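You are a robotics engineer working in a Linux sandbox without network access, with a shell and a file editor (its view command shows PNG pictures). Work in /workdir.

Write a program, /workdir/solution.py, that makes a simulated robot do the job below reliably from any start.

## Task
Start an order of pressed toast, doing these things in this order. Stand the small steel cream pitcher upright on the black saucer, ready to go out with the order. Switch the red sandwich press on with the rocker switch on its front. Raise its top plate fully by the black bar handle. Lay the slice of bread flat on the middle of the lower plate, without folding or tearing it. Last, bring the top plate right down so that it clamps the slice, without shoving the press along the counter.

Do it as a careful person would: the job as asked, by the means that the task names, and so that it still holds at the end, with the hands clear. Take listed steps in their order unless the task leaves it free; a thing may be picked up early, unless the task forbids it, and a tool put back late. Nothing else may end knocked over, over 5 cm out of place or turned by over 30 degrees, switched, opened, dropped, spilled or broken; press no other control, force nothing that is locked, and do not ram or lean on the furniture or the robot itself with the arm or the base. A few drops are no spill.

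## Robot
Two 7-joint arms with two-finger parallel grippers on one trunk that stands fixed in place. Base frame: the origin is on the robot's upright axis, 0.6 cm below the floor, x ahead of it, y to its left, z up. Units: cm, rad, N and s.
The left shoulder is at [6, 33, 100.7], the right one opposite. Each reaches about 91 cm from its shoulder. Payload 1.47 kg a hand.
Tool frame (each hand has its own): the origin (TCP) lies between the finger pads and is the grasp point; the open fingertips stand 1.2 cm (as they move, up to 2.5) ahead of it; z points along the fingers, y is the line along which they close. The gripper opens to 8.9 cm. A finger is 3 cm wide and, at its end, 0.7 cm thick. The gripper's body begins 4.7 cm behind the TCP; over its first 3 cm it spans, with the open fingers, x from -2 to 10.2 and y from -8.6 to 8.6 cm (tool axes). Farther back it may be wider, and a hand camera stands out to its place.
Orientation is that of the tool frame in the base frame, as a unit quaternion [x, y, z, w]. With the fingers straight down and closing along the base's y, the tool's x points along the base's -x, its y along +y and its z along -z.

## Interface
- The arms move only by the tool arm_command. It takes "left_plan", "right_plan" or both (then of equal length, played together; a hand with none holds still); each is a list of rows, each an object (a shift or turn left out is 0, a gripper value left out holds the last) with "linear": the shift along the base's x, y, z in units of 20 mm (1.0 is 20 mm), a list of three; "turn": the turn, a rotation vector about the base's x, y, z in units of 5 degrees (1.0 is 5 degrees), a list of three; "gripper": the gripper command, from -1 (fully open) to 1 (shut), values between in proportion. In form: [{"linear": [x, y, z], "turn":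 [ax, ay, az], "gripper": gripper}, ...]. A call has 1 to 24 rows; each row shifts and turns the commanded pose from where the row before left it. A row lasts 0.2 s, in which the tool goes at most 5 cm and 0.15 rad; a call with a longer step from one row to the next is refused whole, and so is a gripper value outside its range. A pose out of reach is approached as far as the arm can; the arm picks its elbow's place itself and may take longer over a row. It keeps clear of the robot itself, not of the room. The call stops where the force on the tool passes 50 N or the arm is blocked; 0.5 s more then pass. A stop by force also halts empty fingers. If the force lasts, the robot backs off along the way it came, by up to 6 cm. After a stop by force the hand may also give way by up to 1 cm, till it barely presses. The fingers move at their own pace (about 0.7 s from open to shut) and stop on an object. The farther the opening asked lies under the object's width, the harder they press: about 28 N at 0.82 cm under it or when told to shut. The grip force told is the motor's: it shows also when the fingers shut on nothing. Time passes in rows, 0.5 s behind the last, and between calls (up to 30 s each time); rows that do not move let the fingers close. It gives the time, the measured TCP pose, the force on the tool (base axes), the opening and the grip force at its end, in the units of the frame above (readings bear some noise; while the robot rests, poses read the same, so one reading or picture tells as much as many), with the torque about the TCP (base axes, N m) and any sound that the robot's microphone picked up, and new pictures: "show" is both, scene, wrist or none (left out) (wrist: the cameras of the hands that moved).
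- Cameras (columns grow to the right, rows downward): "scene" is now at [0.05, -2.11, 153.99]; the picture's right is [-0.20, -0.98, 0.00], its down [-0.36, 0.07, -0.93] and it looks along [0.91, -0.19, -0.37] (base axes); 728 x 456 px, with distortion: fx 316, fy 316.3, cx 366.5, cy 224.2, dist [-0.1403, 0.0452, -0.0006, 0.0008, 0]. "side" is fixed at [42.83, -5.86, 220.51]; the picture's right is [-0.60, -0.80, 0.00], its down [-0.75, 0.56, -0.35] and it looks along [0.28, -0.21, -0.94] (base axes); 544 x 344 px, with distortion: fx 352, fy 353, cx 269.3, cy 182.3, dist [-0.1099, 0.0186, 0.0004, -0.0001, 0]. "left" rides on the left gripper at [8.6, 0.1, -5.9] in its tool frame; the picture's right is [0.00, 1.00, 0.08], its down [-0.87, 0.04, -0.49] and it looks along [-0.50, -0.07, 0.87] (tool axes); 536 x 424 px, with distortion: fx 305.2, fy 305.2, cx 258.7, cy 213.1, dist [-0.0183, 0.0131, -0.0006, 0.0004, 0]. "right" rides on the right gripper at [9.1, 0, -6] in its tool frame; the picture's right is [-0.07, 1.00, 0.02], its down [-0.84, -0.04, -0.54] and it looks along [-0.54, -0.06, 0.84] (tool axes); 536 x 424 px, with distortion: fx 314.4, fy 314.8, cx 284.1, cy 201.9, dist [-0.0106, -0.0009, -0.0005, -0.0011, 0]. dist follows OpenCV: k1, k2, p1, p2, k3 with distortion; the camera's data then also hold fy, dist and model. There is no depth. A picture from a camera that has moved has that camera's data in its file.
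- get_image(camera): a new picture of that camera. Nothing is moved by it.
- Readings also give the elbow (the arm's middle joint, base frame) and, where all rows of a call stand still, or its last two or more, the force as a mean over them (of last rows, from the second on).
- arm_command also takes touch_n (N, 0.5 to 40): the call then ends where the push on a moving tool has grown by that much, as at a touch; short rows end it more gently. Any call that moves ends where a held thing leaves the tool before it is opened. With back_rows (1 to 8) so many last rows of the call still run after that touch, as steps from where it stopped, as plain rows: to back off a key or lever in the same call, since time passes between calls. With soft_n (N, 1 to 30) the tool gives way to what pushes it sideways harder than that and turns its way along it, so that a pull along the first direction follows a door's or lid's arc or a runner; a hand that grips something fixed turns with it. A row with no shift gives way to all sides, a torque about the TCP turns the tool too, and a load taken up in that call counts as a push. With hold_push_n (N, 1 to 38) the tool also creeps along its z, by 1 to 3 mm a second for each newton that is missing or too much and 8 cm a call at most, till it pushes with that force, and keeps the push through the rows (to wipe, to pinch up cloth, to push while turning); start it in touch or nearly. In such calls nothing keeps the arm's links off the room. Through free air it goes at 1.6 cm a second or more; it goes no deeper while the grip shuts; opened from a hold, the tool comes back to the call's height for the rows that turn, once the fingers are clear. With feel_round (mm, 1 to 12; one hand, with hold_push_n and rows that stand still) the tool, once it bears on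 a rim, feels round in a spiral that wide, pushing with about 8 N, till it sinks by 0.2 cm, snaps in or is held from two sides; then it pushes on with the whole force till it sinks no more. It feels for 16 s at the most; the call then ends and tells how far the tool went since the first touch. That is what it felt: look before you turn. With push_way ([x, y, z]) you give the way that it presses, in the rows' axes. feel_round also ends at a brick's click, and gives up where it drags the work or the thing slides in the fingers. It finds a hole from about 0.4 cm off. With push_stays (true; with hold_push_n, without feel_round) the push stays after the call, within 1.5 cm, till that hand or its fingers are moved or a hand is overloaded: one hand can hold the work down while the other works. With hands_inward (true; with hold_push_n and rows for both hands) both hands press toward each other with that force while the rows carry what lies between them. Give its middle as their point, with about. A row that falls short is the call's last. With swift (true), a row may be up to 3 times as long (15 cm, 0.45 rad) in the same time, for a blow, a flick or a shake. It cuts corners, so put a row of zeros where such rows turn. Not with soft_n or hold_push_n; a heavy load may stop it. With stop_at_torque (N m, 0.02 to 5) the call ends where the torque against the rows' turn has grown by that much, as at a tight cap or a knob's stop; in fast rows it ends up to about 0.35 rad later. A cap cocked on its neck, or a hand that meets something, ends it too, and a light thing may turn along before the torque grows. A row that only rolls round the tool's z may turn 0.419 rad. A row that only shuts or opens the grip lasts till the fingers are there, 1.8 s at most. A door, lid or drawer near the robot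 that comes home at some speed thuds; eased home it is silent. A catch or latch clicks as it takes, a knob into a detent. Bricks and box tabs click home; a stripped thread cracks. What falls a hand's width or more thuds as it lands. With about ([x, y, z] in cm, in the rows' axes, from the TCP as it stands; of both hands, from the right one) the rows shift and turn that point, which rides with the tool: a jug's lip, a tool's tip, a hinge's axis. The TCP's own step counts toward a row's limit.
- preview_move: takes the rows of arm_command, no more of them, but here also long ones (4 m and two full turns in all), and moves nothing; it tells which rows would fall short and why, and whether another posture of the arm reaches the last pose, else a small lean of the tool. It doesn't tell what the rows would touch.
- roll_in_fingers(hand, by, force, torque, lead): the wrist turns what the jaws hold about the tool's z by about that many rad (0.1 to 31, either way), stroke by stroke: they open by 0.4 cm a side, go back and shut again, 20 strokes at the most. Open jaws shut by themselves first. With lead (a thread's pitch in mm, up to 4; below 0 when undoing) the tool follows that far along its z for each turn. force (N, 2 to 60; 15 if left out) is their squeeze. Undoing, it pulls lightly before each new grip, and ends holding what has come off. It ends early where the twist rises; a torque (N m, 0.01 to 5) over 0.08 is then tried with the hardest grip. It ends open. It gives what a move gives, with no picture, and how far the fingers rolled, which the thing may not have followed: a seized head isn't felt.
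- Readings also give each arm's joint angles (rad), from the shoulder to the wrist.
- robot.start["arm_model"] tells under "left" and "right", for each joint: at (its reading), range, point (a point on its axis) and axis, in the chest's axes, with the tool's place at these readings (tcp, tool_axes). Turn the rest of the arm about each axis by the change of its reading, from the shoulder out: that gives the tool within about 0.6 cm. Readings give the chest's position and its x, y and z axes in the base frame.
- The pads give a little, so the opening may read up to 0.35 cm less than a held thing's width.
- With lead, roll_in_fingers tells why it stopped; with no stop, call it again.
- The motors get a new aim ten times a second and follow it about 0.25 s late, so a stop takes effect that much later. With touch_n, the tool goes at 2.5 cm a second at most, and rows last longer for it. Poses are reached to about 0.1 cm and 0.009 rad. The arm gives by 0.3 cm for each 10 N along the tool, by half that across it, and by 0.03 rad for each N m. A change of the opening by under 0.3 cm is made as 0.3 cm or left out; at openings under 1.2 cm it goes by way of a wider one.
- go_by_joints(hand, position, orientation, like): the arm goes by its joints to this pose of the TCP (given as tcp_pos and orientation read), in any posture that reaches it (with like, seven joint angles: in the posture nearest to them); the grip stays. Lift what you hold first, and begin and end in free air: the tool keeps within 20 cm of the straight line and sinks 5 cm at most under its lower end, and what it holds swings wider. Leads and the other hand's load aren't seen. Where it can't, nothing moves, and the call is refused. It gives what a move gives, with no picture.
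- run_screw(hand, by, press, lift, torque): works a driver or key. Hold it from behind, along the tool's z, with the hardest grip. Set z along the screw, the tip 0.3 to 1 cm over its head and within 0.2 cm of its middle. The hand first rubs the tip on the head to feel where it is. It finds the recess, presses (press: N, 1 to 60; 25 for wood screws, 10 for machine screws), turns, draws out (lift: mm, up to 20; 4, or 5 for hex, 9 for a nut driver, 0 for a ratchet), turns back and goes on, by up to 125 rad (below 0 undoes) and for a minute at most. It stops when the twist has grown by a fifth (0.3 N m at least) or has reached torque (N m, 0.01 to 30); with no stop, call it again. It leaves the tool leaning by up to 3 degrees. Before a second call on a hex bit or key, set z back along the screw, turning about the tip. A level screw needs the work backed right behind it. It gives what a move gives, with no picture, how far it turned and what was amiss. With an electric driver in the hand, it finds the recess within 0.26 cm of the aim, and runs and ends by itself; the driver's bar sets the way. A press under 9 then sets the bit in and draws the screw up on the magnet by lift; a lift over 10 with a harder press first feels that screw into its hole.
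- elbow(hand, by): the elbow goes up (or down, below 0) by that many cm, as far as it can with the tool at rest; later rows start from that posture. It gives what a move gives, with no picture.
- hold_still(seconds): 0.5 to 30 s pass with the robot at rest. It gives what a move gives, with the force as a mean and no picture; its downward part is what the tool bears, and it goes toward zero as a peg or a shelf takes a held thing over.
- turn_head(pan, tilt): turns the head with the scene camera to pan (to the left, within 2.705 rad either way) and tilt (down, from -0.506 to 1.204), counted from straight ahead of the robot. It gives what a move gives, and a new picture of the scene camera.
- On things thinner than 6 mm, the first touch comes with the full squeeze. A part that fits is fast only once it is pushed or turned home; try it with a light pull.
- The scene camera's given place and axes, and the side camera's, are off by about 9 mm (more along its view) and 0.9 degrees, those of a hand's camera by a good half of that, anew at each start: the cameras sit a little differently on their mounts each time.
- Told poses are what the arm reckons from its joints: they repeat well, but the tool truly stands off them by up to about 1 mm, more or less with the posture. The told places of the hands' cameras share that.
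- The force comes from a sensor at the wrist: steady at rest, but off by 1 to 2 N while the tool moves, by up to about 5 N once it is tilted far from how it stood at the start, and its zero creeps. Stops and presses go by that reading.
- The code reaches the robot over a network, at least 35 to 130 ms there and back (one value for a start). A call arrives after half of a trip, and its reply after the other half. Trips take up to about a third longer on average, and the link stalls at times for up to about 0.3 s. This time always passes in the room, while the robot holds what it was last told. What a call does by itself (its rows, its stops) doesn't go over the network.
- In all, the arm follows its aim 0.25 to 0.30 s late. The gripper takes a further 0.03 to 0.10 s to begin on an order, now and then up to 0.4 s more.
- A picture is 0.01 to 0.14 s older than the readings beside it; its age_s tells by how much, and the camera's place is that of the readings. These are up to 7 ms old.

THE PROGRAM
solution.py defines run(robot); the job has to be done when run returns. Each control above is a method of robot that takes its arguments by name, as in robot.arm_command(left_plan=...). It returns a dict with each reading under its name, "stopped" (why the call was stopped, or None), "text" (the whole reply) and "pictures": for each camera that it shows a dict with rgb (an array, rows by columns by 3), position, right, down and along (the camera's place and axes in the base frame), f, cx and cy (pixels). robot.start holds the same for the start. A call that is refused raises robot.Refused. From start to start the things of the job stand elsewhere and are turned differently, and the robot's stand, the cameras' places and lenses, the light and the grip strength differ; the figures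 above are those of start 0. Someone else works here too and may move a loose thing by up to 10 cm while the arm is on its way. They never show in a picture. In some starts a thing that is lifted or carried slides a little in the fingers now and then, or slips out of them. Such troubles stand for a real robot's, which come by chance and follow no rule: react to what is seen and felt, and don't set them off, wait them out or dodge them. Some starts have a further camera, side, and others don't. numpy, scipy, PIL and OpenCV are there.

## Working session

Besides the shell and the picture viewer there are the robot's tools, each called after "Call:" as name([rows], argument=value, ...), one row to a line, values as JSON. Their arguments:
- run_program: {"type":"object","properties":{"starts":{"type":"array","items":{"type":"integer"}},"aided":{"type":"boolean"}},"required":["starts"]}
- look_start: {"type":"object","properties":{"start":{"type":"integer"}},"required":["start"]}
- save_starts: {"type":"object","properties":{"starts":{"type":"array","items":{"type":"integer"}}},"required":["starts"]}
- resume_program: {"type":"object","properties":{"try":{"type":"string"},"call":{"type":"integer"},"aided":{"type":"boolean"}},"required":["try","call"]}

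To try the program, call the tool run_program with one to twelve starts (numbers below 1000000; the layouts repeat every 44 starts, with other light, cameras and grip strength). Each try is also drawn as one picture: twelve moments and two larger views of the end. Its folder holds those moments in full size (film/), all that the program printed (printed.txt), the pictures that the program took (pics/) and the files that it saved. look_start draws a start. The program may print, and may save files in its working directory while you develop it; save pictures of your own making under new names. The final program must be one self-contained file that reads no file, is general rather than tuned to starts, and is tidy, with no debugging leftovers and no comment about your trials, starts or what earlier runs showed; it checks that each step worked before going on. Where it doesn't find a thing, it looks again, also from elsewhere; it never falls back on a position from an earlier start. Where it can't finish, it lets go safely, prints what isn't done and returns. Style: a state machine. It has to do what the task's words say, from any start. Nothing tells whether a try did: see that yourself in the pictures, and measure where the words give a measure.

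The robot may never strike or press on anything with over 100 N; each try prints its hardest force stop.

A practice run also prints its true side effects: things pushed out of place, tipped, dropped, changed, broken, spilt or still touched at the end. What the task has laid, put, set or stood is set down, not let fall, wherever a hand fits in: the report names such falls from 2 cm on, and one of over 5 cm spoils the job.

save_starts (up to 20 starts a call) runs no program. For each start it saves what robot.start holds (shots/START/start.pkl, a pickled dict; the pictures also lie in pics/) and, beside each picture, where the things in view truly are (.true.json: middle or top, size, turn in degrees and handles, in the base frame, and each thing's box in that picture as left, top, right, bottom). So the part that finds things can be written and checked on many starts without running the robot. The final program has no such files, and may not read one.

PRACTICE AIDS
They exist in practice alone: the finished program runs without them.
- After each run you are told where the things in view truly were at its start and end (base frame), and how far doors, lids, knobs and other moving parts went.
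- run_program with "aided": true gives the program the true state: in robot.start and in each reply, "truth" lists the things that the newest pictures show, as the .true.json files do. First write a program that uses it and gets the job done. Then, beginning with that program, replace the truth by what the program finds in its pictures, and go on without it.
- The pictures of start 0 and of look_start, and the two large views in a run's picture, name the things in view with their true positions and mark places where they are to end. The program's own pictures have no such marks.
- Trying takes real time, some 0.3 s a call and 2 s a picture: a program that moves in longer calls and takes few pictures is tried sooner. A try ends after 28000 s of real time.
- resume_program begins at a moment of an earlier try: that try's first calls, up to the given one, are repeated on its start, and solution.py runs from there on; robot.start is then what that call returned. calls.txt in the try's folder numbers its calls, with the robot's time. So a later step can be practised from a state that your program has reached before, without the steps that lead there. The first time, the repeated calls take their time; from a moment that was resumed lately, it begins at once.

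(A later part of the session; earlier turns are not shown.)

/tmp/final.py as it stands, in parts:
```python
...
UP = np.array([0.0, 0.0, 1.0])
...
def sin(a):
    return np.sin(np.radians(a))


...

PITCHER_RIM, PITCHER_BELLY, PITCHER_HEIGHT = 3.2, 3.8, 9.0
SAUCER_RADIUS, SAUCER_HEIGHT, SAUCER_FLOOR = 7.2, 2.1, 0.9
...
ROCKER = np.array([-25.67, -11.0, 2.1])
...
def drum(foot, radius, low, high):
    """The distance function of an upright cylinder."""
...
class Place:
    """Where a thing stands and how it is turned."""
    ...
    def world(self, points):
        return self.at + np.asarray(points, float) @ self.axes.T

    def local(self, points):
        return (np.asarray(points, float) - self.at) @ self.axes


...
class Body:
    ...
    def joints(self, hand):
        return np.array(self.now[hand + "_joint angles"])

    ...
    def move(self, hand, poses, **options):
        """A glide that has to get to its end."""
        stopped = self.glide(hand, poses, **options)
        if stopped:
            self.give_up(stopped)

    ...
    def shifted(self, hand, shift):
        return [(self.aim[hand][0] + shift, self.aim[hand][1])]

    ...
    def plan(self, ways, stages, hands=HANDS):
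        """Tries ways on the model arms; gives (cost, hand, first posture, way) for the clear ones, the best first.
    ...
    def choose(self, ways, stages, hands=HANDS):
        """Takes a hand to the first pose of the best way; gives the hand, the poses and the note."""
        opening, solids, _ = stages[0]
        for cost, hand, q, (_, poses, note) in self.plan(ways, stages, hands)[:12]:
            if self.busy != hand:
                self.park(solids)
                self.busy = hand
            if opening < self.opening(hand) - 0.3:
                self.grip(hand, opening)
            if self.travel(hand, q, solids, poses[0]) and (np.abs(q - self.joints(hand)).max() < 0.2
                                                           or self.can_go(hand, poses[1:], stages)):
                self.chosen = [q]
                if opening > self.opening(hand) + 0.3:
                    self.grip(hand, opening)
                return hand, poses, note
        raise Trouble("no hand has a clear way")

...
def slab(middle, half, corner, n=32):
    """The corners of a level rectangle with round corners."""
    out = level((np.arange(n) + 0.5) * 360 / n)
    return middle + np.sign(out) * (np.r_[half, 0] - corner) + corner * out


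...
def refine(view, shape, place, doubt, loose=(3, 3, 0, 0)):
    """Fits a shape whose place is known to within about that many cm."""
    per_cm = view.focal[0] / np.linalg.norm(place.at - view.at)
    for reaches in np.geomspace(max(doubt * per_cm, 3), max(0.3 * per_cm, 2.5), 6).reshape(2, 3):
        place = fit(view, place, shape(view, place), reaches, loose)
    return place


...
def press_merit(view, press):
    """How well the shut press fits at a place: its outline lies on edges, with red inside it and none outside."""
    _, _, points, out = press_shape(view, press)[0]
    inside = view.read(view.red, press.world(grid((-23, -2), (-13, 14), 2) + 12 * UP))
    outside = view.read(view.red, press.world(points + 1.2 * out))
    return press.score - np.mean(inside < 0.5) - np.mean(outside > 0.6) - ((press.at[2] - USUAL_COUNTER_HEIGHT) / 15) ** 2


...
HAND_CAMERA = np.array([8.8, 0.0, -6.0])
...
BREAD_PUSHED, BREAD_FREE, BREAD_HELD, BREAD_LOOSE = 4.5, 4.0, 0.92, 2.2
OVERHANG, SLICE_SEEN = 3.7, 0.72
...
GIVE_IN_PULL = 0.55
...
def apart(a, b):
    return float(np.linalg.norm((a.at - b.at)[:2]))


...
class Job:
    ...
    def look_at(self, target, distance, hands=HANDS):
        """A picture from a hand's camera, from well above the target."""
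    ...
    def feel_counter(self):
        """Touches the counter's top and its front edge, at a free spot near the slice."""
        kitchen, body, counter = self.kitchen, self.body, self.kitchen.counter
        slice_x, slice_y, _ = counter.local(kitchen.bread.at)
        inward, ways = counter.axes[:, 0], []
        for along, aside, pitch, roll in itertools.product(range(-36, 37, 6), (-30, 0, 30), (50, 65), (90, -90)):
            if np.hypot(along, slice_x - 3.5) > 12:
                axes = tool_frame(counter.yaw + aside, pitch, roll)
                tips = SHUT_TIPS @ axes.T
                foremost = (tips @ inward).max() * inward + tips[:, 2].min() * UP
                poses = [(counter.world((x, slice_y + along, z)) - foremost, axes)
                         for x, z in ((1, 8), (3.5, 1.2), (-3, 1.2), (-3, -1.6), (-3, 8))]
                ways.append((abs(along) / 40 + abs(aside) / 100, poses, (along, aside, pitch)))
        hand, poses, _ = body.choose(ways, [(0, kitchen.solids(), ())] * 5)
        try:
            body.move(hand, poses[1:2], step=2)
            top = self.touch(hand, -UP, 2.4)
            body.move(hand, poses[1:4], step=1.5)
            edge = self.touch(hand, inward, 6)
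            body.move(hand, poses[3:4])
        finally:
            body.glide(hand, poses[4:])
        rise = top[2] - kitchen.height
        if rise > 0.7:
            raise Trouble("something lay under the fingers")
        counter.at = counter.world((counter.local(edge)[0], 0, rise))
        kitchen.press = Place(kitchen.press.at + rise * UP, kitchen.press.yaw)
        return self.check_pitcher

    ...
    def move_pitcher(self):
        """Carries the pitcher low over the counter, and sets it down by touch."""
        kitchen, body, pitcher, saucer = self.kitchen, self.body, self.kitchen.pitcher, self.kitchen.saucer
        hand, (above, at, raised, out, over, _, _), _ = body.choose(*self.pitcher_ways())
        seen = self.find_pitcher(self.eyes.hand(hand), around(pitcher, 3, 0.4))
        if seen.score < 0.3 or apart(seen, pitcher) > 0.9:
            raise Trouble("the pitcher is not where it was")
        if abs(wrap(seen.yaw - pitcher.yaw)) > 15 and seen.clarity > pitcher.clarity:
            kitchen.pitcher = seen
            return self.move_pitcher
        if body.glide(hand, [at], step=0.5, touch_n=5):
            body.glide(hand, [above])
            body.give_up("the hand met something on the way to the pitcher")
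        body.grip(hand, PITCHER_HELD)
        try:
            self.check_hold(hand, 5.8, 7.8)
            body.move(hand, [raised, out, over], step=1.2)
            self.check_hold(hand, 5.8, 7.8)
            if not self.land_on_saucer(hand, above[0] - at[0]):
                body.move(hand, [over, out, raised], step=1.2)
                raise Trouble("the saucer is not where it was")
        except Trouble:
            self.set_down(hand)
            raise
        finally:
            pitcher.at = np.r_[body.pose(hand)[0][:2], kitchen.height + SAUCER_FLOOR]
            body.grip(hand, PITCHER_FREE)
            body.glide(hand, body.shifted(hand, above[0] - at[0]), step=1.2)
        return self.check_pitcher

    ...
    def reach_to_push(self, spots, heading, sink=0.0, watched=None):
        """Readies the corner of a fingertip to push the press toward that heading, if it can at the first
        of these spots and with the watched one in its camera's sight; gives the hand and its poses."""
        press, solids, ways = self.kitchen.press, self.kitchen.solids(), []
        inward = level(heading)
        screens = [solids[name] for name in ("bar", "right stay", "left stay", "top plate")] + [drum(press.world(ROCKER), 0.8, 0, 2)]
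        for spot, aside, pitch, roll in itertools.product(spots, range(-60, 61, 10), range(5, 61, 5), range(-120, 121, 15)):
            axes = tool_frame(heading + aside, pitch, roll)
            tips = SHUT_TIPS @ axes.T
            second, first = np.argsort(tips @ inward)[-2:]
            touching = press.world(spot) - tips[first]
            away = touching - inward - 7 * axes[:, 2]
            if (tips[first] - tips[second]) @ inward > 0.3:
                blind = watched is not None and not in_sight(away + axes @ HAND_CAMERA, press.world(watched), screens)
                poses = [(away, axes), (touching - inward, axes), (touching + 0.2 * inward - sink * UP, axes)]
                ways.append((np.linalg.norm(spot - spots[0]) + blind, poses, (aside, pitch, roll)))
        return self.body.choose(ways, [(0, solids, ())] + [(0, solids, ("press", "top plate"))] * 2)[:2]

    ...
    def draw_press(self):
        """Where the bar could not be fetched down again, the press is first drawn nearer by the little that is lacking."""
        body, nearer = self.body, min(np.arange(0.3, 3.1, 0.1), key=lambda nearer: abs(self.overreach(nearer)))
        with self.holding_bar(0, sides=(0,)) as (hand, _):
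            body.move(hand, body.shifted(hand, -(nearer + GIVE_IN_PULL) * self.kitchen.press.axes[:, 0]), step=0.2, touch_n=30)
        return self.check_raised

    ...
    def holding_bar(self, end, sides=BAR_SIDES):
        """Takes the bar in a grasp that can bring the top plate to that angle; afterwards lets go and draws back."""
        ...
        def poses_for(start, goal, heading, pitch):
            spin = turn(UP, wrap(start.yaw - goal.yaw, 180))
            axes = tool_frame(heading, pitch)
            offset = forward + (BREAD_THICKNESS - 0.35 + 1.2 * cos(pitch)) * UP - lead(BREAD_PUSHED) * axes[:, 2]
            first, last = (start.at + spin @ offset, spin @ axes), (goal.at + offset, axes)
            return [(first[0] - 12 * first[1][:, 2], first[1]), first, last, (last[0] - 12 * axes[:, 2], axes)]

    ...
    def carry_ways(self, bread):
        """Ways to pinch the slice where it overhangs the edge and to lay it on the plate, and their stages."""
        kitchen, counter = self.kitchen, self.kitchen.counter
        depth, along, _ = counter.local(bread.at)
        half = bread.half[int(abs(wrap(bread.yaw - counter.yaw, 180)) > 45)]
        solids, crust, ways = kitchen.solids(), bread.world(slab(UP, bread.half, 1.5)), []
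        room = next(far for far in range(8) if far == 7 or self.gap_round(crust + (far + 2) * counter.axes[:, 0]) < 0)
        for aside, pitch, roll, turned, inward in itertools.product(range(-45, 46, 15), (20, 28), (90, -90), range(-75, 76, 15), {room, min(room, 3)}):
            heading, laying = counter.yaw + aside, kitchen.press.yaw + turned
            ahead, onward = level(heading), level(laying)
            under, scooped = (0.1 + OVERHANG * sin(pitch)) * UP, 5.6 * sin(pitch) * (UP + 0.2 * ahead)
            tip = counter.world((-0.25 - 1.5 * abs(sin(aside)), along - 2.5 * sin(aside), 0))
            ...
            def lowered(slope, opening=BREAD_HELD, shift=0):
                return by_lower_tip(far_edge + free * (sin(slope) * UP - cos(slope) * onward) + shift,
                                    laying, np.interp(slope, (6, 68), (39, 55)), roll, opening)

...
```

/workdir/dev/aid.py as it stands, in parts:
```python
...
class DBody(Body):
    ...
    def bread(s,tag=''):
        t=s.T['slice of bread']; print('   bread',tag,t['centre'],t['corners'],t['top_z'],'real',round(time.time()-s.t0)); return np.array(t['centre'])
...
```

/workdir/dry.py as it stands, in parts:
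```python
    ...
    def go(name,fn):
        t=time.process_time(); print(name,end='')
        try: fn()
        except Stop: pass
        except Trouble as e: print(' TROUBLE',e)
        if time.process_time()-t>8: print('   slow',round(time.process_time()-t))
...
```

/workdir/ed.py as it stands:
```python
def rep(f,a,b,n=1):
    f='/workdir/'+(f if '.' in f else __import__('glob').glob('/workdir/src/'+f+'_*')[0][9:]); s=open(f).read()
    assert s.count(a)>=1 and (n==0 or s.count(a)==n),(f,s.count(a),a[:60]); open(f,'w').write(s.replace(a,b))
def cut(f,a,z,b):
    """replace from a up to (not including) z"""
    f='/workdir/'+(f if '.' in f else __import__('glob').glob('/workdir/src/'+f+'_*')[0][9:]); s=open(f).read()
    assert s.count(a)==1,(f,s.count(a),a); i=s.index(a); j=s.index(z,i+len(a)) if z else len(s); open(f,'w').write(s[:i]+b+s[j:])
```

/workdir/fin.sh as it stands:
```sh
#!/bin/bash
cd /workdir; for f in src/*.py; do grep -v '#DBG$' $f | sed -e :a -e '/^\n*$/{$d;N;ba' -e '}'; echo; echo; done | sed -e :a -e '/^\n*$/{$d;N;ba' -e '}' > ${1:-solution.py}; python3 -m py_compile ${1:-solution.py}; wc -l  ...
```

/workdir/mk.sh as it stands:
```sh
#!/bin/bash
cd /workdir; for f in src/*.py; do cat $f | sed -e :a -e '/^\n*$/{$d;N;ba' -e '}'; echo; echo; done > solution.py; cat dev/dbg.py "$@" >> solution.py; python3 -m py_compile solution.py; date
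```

```bash
cd /workdir && grep -n -A14 "^def candidates" /tmp/final.py | grep -n "score" ; grep -n -A8 "def free_edge" /tmp/final.py | grep "x, y"; awk 'length>126{print NR": "$0}' /tmp/final.py
```

```text
3:827-    scores = np.zeros((len(yaws), len(spots)))
4:828-    for score, yaw in zip(scores, yaws):
8:832-            score += len(points) * contrast(view, image, least, points, doubt * out, spots)
9:833-    return [refine(view, shape, Place(spots[k], yaws[scores[:, k].argmax()]), 1.5 * doubt, loose)
10:834-            for k in peaks(spots, scores.max(0), tries, 3 * doubt)]
14:838-    return max(candidates(*search), key=lambda place: place.score)
749-        x, y, z = ((points - shift - pose[0]) @ pose[1]).T
531:         cost += 0.04 * np.linalg.norm(first - self.joints(hand), axis=1) + 0.05 * np.abs(first[:, 4]) + 2 * np.exp(-slack / 0.25)
805:     return [(view.grey + 0.2 * view.dark, 0.12, *outline(view, place, [ring(SAUCER_RADIUS - 0.05, SAUCER_HEIGHT - 0.15)], 60))]
852:     guesses = [Place(press.world((ahead, 0, 0)) + rise * ray / ray[2], press.yaw) for rise in range(-4, 5) for ahead in (-2, 0, 2)]
853:     return max((refine(view, press_shape, guess, 1.5, (5, 5, 1.5, 10)) for guess in guesses), key=lambda place: press_merit(view, place))
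863:     places = [range_press(view, locate(view, press_shape, spots - PLATE[0] * level(yaw), 1.5, yaw + np.array([-10, 0, 10]), (5, 5, 0, 10), 2))
865:     return max(((press, find_counter(view, press)) for press in places), key=lambda pair: press_merit(view, pair[0]) + pair[1].score / 2)
886:     dark = np.ma.median(np.ma.masked_invalid(view.read(view.dark, counter.world(xyz(60, along[:, None], np.arange(6, 20))))), 1)
895:     fall = contrast(view, view.dark, 0.8, np.arange(36, 44, 0.2)[:, None] * counter.axes[:, 0], 0.2 * counter.axes[:, 1], spots)
1121:             ways.append((abs(aside) / 200 + abs(down - 72) / 30 + farther / 30, [(eye - axes @ HAND_CAMERA, axes)], (aside, down)))
1144:         spots[:, 2] = self.kitchen.height + SAUCER_FLOOR * (np.linalg.norm((spots - self.kitchen.saucer.at)[:, :2], axis=1) < 6)
1272:         view = self.look_at((kitchen.saucer.at + kitchen.pitcher.at) / 2 + 5 * UP, 24 + apart(kitchen.saucer, kitchen.pitcher) / 3)
1292:             start, end, back = pitcher.at + height * UP, saucer.at + (height + SAUCER_FLOOR) * UP, (10 - height) * UP - 5 * axes[:, 2]
1295:             ways.append((abs(pitch - 45) / 100 + 3 * ear ** 12 + (height - 6.6) ** 2 / 2, [(stop, axes) for stop in stops], (aside, pitch, height)))
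1361:         screens = [solids[name] for name in ("bar", "right stay", "left stay", "top plate")] + [drum(press.world(ROCKER), 0.8, 0, 2)]
1448:             body.move(hand, body.shifted(hand, -(nearer + GIVE_IN_PULL) * self.kitchen.press.axes[:, 0]), step=0.2, touch_n=30)
1488:         stops = np.unique(np.clip((0, HELD_ABOVE, STRETCHED_ABOVE, FULLY_RAISED), *sorted((now, end))))[::1 if now < end else -1]
1498:         """Swings the top plate to that angle. Should that fail where the plate would fall, it is eased down before letting go."""
1539:         return (abs(wrap(bread.yaw - counter.yaw, 90)) < 12 and bread.half.mean() - counter.local(bread.at)[0] > OVERHANG - 0.5
1554:         for (cost, goal), heading, pitch in itertools.product(goals, kitchen.counter.yaw + np.arange(-180, 180, 30), (90, 75, 60)):
1555:             ways.append((cost + (90 - pitch) / 20 + abs(sin(heading - kitchen.counter.yaw)), poses_for(bread, goal, heading, pitch), (goal, heading, pitch)))
1583:         for aside, pitch, roll, turned, inward in itertools.product(range(-45, 46, 15), (20, 28), (90, -90), range(-75, 76, 15), {room, min(room, 3)}):
1606:                      lowered(6, BREAD_LOOSE), lowered(6, BREAD_LOOSE, -3.5 * onward), lowered(6, BREAD_LOOSE, 8 * UP - 6.5 * onward)]
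1607:             ways.append(((aside / 25) ** 2 + (pitch - 20) / 12 + abs(turned - aside) / 150 - inward / 5, poses, (aside, pitch, roll, turned, inward)))
1616:             goal = Place(counter.world((bread.half[side] - OVERHANG, counter.local(bread.at)[1] + along, 0)), counter.yaw + 90 * side)
1618:             crusts = np.array([Place(bread.at + part * (goal.at - bread.at), bread.yaw + part * spin).world(slab(UP, bread.half, 1.5))
```

```bash
cd /workdir && export OMP_NUM_THREADS=1 OPENBLAS_NUM_THREADS=1; python3 - <<'E'
from ed import *
def dbg(ind,note): return '\n'+' '*ind+'ways[-1]=(*ways[-1][:2],%s) #DBG'%note
rep('c','PITCHER_RIM, PITCHER_BELLY, PITCHER_HEIGHT = 3.2, 3.8, 9.0','PITCHER_RIM, PITCHER_HEIGHT = 3.2, 9.0')
rep('d','''        cost += 0.04 * np.linalg.norm(first - self.joints(hand), axis=1) + 0.05 * np.abs(first[:, 4]) + 2 * np.exp(-slack / 0.25)
''','''        cost += 0.04 * np.linalg.norm(first - self.joints(hand), axis=1) + 0.05 * np.abs(first[:, 4])
        cost += 2 * np.exp(-slack / 0.25)
''')
rep('d','for cost, hand, q, (_, poses, note) in self.plan(ways, stages, hands)[:12]:\n','for _, hand, q, way in self.plan(ways, stages, hands)[:12]:\n            cost=_ #DBG\n            poses, note = way[1:]\n')
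rep('f','''    guesses = [Place(press.world((ahead, 0, 0)) + rise * ray / ray[2], press.yaw) for rise in range(-4, 5) for ahead in (-2, 0, 2)]
    return max((refine(view, press_shape, guess, 1.5, (5, 5, 1.5, 10)) for guess in guesses), key=lambda place: press_merit(view, place))''','''    guesses = [Place(press.world((ahead, 0, 0)) + rise * ray / ray[2], press.yaw)
               for rise in range(-4, 5) for ahead in (-2, 0, 2)]
    return max((refine(view, press_shape, guess, 1.5, (5, 5, 1.5, 10)) for guess in guesses),
               key=lambda place: press_merit(view, place))''')
rep('f','''1.5, yaw + np.array([-10, 0, 10]), (5, 5, 0, 10), 2))''','''1.5,
                                       yaw + np.array([-10, 0, 10]), (5, 5, 0, 10), 2))''')
rep('f','''for press in places), key=lambda pair''','''for press in places),
               key=lambda pair''')
rep('h','''[(eye - axes @ HAND_CAMERA, axes)], (aside, down)))''','''[(eye - axes @ HAND_CAMERA, axes)], None))'''+dbg(12,'(aside,down)'))
rep('h','''poses, (along, aside, pitch)))''','''poses, None))'''+dbg(16,'(along,aside,pitch)'))
rep('h','''+ blind, poses, (aside, pitch, roll)))''','''+ blind, poses, None))'''+dbg(16,'(aside,pitch,roll)'))
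rep('h','''        spots[:, 2] = self.kitchen.height + SAUCER_FLOOR * (np.linalg.norm((spots - self.kitchen.saucer.at)[:, :2], axis=1) < 6)''','''        on_saucer = np.linalg.norm((spots - self.kitchen.saucer.at)[:, :2], axis=1) < 6
        spots[:, 2] = self.kitchen.height + SAUCER_FLOOR * on_saucer''')
rep('h','''        view = self.look_at((kitchen.saucer.at + kitchen.pitcher.at) / 2 + 5 * UP, 24 + apart(kitchen.saucer, kitchen.pitcher) / 3)''','''        middle = (kitchen.saucer.at + kitchen.pitcher.at) / 2
        view = self.look_at(middle + 5 * UP, 24 + apart(kitchen.saucer, kitchen.pitcher) / 3)''')
rep('h','''            start, end, back = pitcher.at + height * UP, saucer.at + (height + SAUCER_FLOOR) * UP, (10 - height) * UP - 5 * axes[:, 2]
''','''            start, end = pitcher.at + height * UP, saucer.at + (height + SAUCER_FLOOR) * UP
            back = (10 - height) * UP - 5 * axes[:, 2]
''')
rep('h','''            ways.append((abs(pitch - 45) / 100 + 3 * ear ** 12 + (height - 6.6) ** 2 / 2, [(stop, axes) for stop in stops], (aside, pitch, height)))''','''            cost = abs(pitch - 45) / 100 + 3 * ear ** 12 + (height - 6.6) ** 2 / 2
            ways.append((cost, [(stop, axes) for stop in stops], None))'''+dbg(12,'(aside,pitch,height)'))
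rep('h','''"top plate")] + [drum(press.world(ROCKER), 0.8, 0, 2)]''','''"top plate")]
        screens.append(drum(press.world(ROCKER), 0.8, 0, 2))''')
rep('h','''kitchen, body, pitcher, saucer = self.kitchen, self.body, self.kitchen.pitcher, self.kitchen.saucer
        hand, (above''','''kitchen, body, pitcher = self.kitchen, self.body, self.kitchen.pitcher
        hand, (above''')
rep('h','''        with self.holding_bar(0, sides=(0,)) as (hand, _):
            body.move(hand, body.shifted(hand, -(nearer + GIVE_IN_PULL) * self.kitchen.press.axes[:, 0]), step=0.2, touch_n=30)''','''        pull = -(nearer + GIVE_IN_PULL) * self.kitchen.press.axes[:, 0]
        with self.holding_bar(0, sides=(0,)) as (hand, _):
            body.move(hand, body.shifted(hand, pull), step=0.2, touch_n=30)''')
rep('h','''Should that fail where the plate would fall, it is eased down before letting go."""''','''Should that fail where the plate would fall,
        it is eased down before letting go."""''')
rep('h','''< 12 and bread.half.mean() - counter.local(bread.at)[0] > OVERHANG - 0.5
''','''< 12
                and bread.half.mean() - counter.local(bread.at)[0] > OVERHANG - 0.5
''')
rep('h','''        for (cost, goal), heading, pitch in itertools.product(goals, kitchen.counter.yaw + np.arange(-180, 180, 30), (90, 75, 60)):
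            ways.append((cost + (90 - pitch) / 20 + abs(sin(heading - kitchen.counter.yaw)), poses_for(bread, goal, heading, pitch), (goal, heading, pitch)))''','''        for (cost, goal), aside, pitch in itertools.product(goals, range(-180, 180, 30), (90, 75, 60)):
            style = goal, kitchen.counter.yaw + aside, pitch
            ways.append((cost + (90 - pitch) / 20 + abs(sin(aside)), poses_for(bread, *style), style))''')
rep('h','''        depth, along, _ = counter.local(bread.at)''','''        along = counter.local(bread.at)[1]''')
rep('h','''        for aside, pitch, roll, turned, inward in itertools.product(range(-45, 46, 15), (20, 28), (90, -90), range(-75, 76, 15), {room, min(room, 3)}):''','''        styles = itertools.product(range(-45, 46, 15), (20, 28), (90, -90), range(-75, 76, 15), {room, min(room, 3)})
        for aside, pitch, roll, turned, inward in styles:''')
rep('h','''-3.5 * onward), lowered(6, BREAD_LOOSE, 8 * UP - 6.5 * onward)]''','''-3.5 * onward),
                     lowered(6, BREAD_LOOSE, 8 * UP - 6.5 * onward)]''')
rep('h','''poses, (aside, pitch, roll, turned, inward)))''','''poses, None))'''+dbg(12,'(aside,pitch,roll,turned,inward)'))
rep('h','''            goal = Place(counter.world((bread.half[side] - OVERHANG, counter.local(bread.at)[1] + along, 0)), counter.yaw + 90 * side)''','''            spot = counter.world((bread.half[side] - OVERHANG, counter.local(bread.at)[1] + along, 0))
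            goal = Place(spot, counter.yaw + 90 * side)''')
rep('h','''            crusts = np.array([Place(bread.at + part * (goal.at - bread.at), bread.yaw + part * spin).world(slab(UP, bread.half, 1.5))
                               for part in np.linspace(0.2, 1, 9)])''','''            passed = [Place(bread.at + part * (spot - bread.at), bread.yaw + part * spin) for part in np.linspace(0.2, 1, 9)]
            crusts = np.array([place.world(slab(UP, bread.half, 1.5)) for place in passed])''')
E
grep -n -B2 -A4 "x, y, z = ((points" src/*.py | cut -c1-150; sed -i 's/x, y, z = ((points - shift - pose\[0\]) @ pose\[1\]).T/z = (points - shift - pose[0]) @ pose[1][:, 2]/' src/*.py; ./fin.sh /tmp/final.py; timeout 500 python3 dry.py 0 13 | cut -c1-70; ./mk.sh
```

```text
src/e_view.py-148-    def free_edge(shift):
src/e_view.py-149-        points, out = view.silhouette([body + shift for body in bodies], 50)
src/e_view.py:150:        x, y, z = ((points - shift - pose[0]) @ pose[1]).T
src/e_view.py-151-        free = z > tip - 3.4
src/e_view.py-152-        return points[free] - shift, out[free]
src/e_view.py-153-
src/e_view.py-154-    points, out = free_edge(0)
1710 /tmp/final.py
START 0 counter yaw 3 robot [-56.  64.]
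settle   rest left 0.32 26.8 14.3 [-0.27 -0.48 -0.11  1.76  0.    1.52
settle   rest right 0.78 20.6 9.3 [ 1.43 -0.93  0.01  1.46  0.    0.44
look right 0.15 [(0, 70)] [ 0.38 -0.37 -0.43  1.98 -0.09  0.77 -0.09]
feel right 1.51 [(12, 0, 65)] [ 0.77  0.12 -0.15  1.87 -0.3   0.8  -0.
pitch right 0.16 [(0, 70)] [ 0.71  0.04 -0.15  1.71 -0.47  0.79  0.74]
pitch right 5.05 [(48, 51, 8.2)] [-0.25  0.75  0.63  1.07  0.04  0.9  
switch right 2.16 [(30, 10, -30)] [ 0.96 -1.18 -1.56  2.44  0.62  0.31
headroom 6.4
draw right 2.48 (0, 35, 40, -90, 0, 0.5) [ 0.94 -0.93 -1.06  2.58 -1.6
raise right 5.29 (0, 20, 0, -90, 0, 0.5) [-1.52 -0.54  1.    2.83 -0.8
slide right 1.82 [(<[ 59.15 -13.65  92.  ] 2.7>, 2.7274506120767716, 7
lay right 0.52 [(-15, 20, -90, -30, 7)] [-0.02 -0.31  0.57  2.41 -1.12
check right 0.17 [(0, 70)] [-0.07 -0.21 -0.04  2.14  0.22  0.49 -0.32]
lower right 7.96 (0, 20, -2, -90, 0, 2.3) [-0.32  0.6   0.42  1.31  0.
park
START 13 counter yaw -2 robot [-51.  26.]
settle   rest left 0.48 21.8 15.5 [ 0.3  -0.44 -0.59  1.52  0.    0.72
settle   rest right 2.03 7.9 8.9 [-0.77 -0.5   0.59  1.92  0.    0.7  
look left 0.23 [(-15, 70)] [ 0.91  0.03 -0.12  1.62 -0.42  0.87  0.66]
feel left 1.81 [(12, 0, 65)] [ 1.39 -0.68 -1.02  2.33 -0.92  0.94 -0.7
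pitch left 0.19 [(0, 70)] [ 0.61 -0.37 -0.32  2.12 -0.42  0.69  0.45]
pitch left 5.71 [(-36, 51, 8.2)] [-0.22  0.57  0.59  1.4  -0.03  0.62 
switch left 2.24 [(40, 15, -30)] [ 1.68  1.1  -0.77  1.06 -0.64  1.36 
headroom -1.4
turn right 0.96 [(-40, 35, 105)] [-0.01  0.1  -0.19  1.97  1.21  0.72 
raise right 3.78 (0, 20, 10, -90, 15, 0.5) [-0.63 -0.79  1.53  2.7   0
slide left 1.57 [(<[53.56 13.27 90.8 ] 87.5>, -2.479341785269458, 90)]
   slow 12
lay left 0.95 [(15, 20, 90, -15, 7)] [ 0.9  -0.36 -0.14  2.51 -1.3   0
check left 0.2 [(0, 70)] [ 1.62  0.47 -1.    1.52 -0.11  0.78  0.8 ]
lower right 4.64 (0, 20, 10, -90, 15, 0.5) [ 0.79  0.59 -0.79  1.3   0
park
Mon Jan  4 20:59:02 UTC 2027
```

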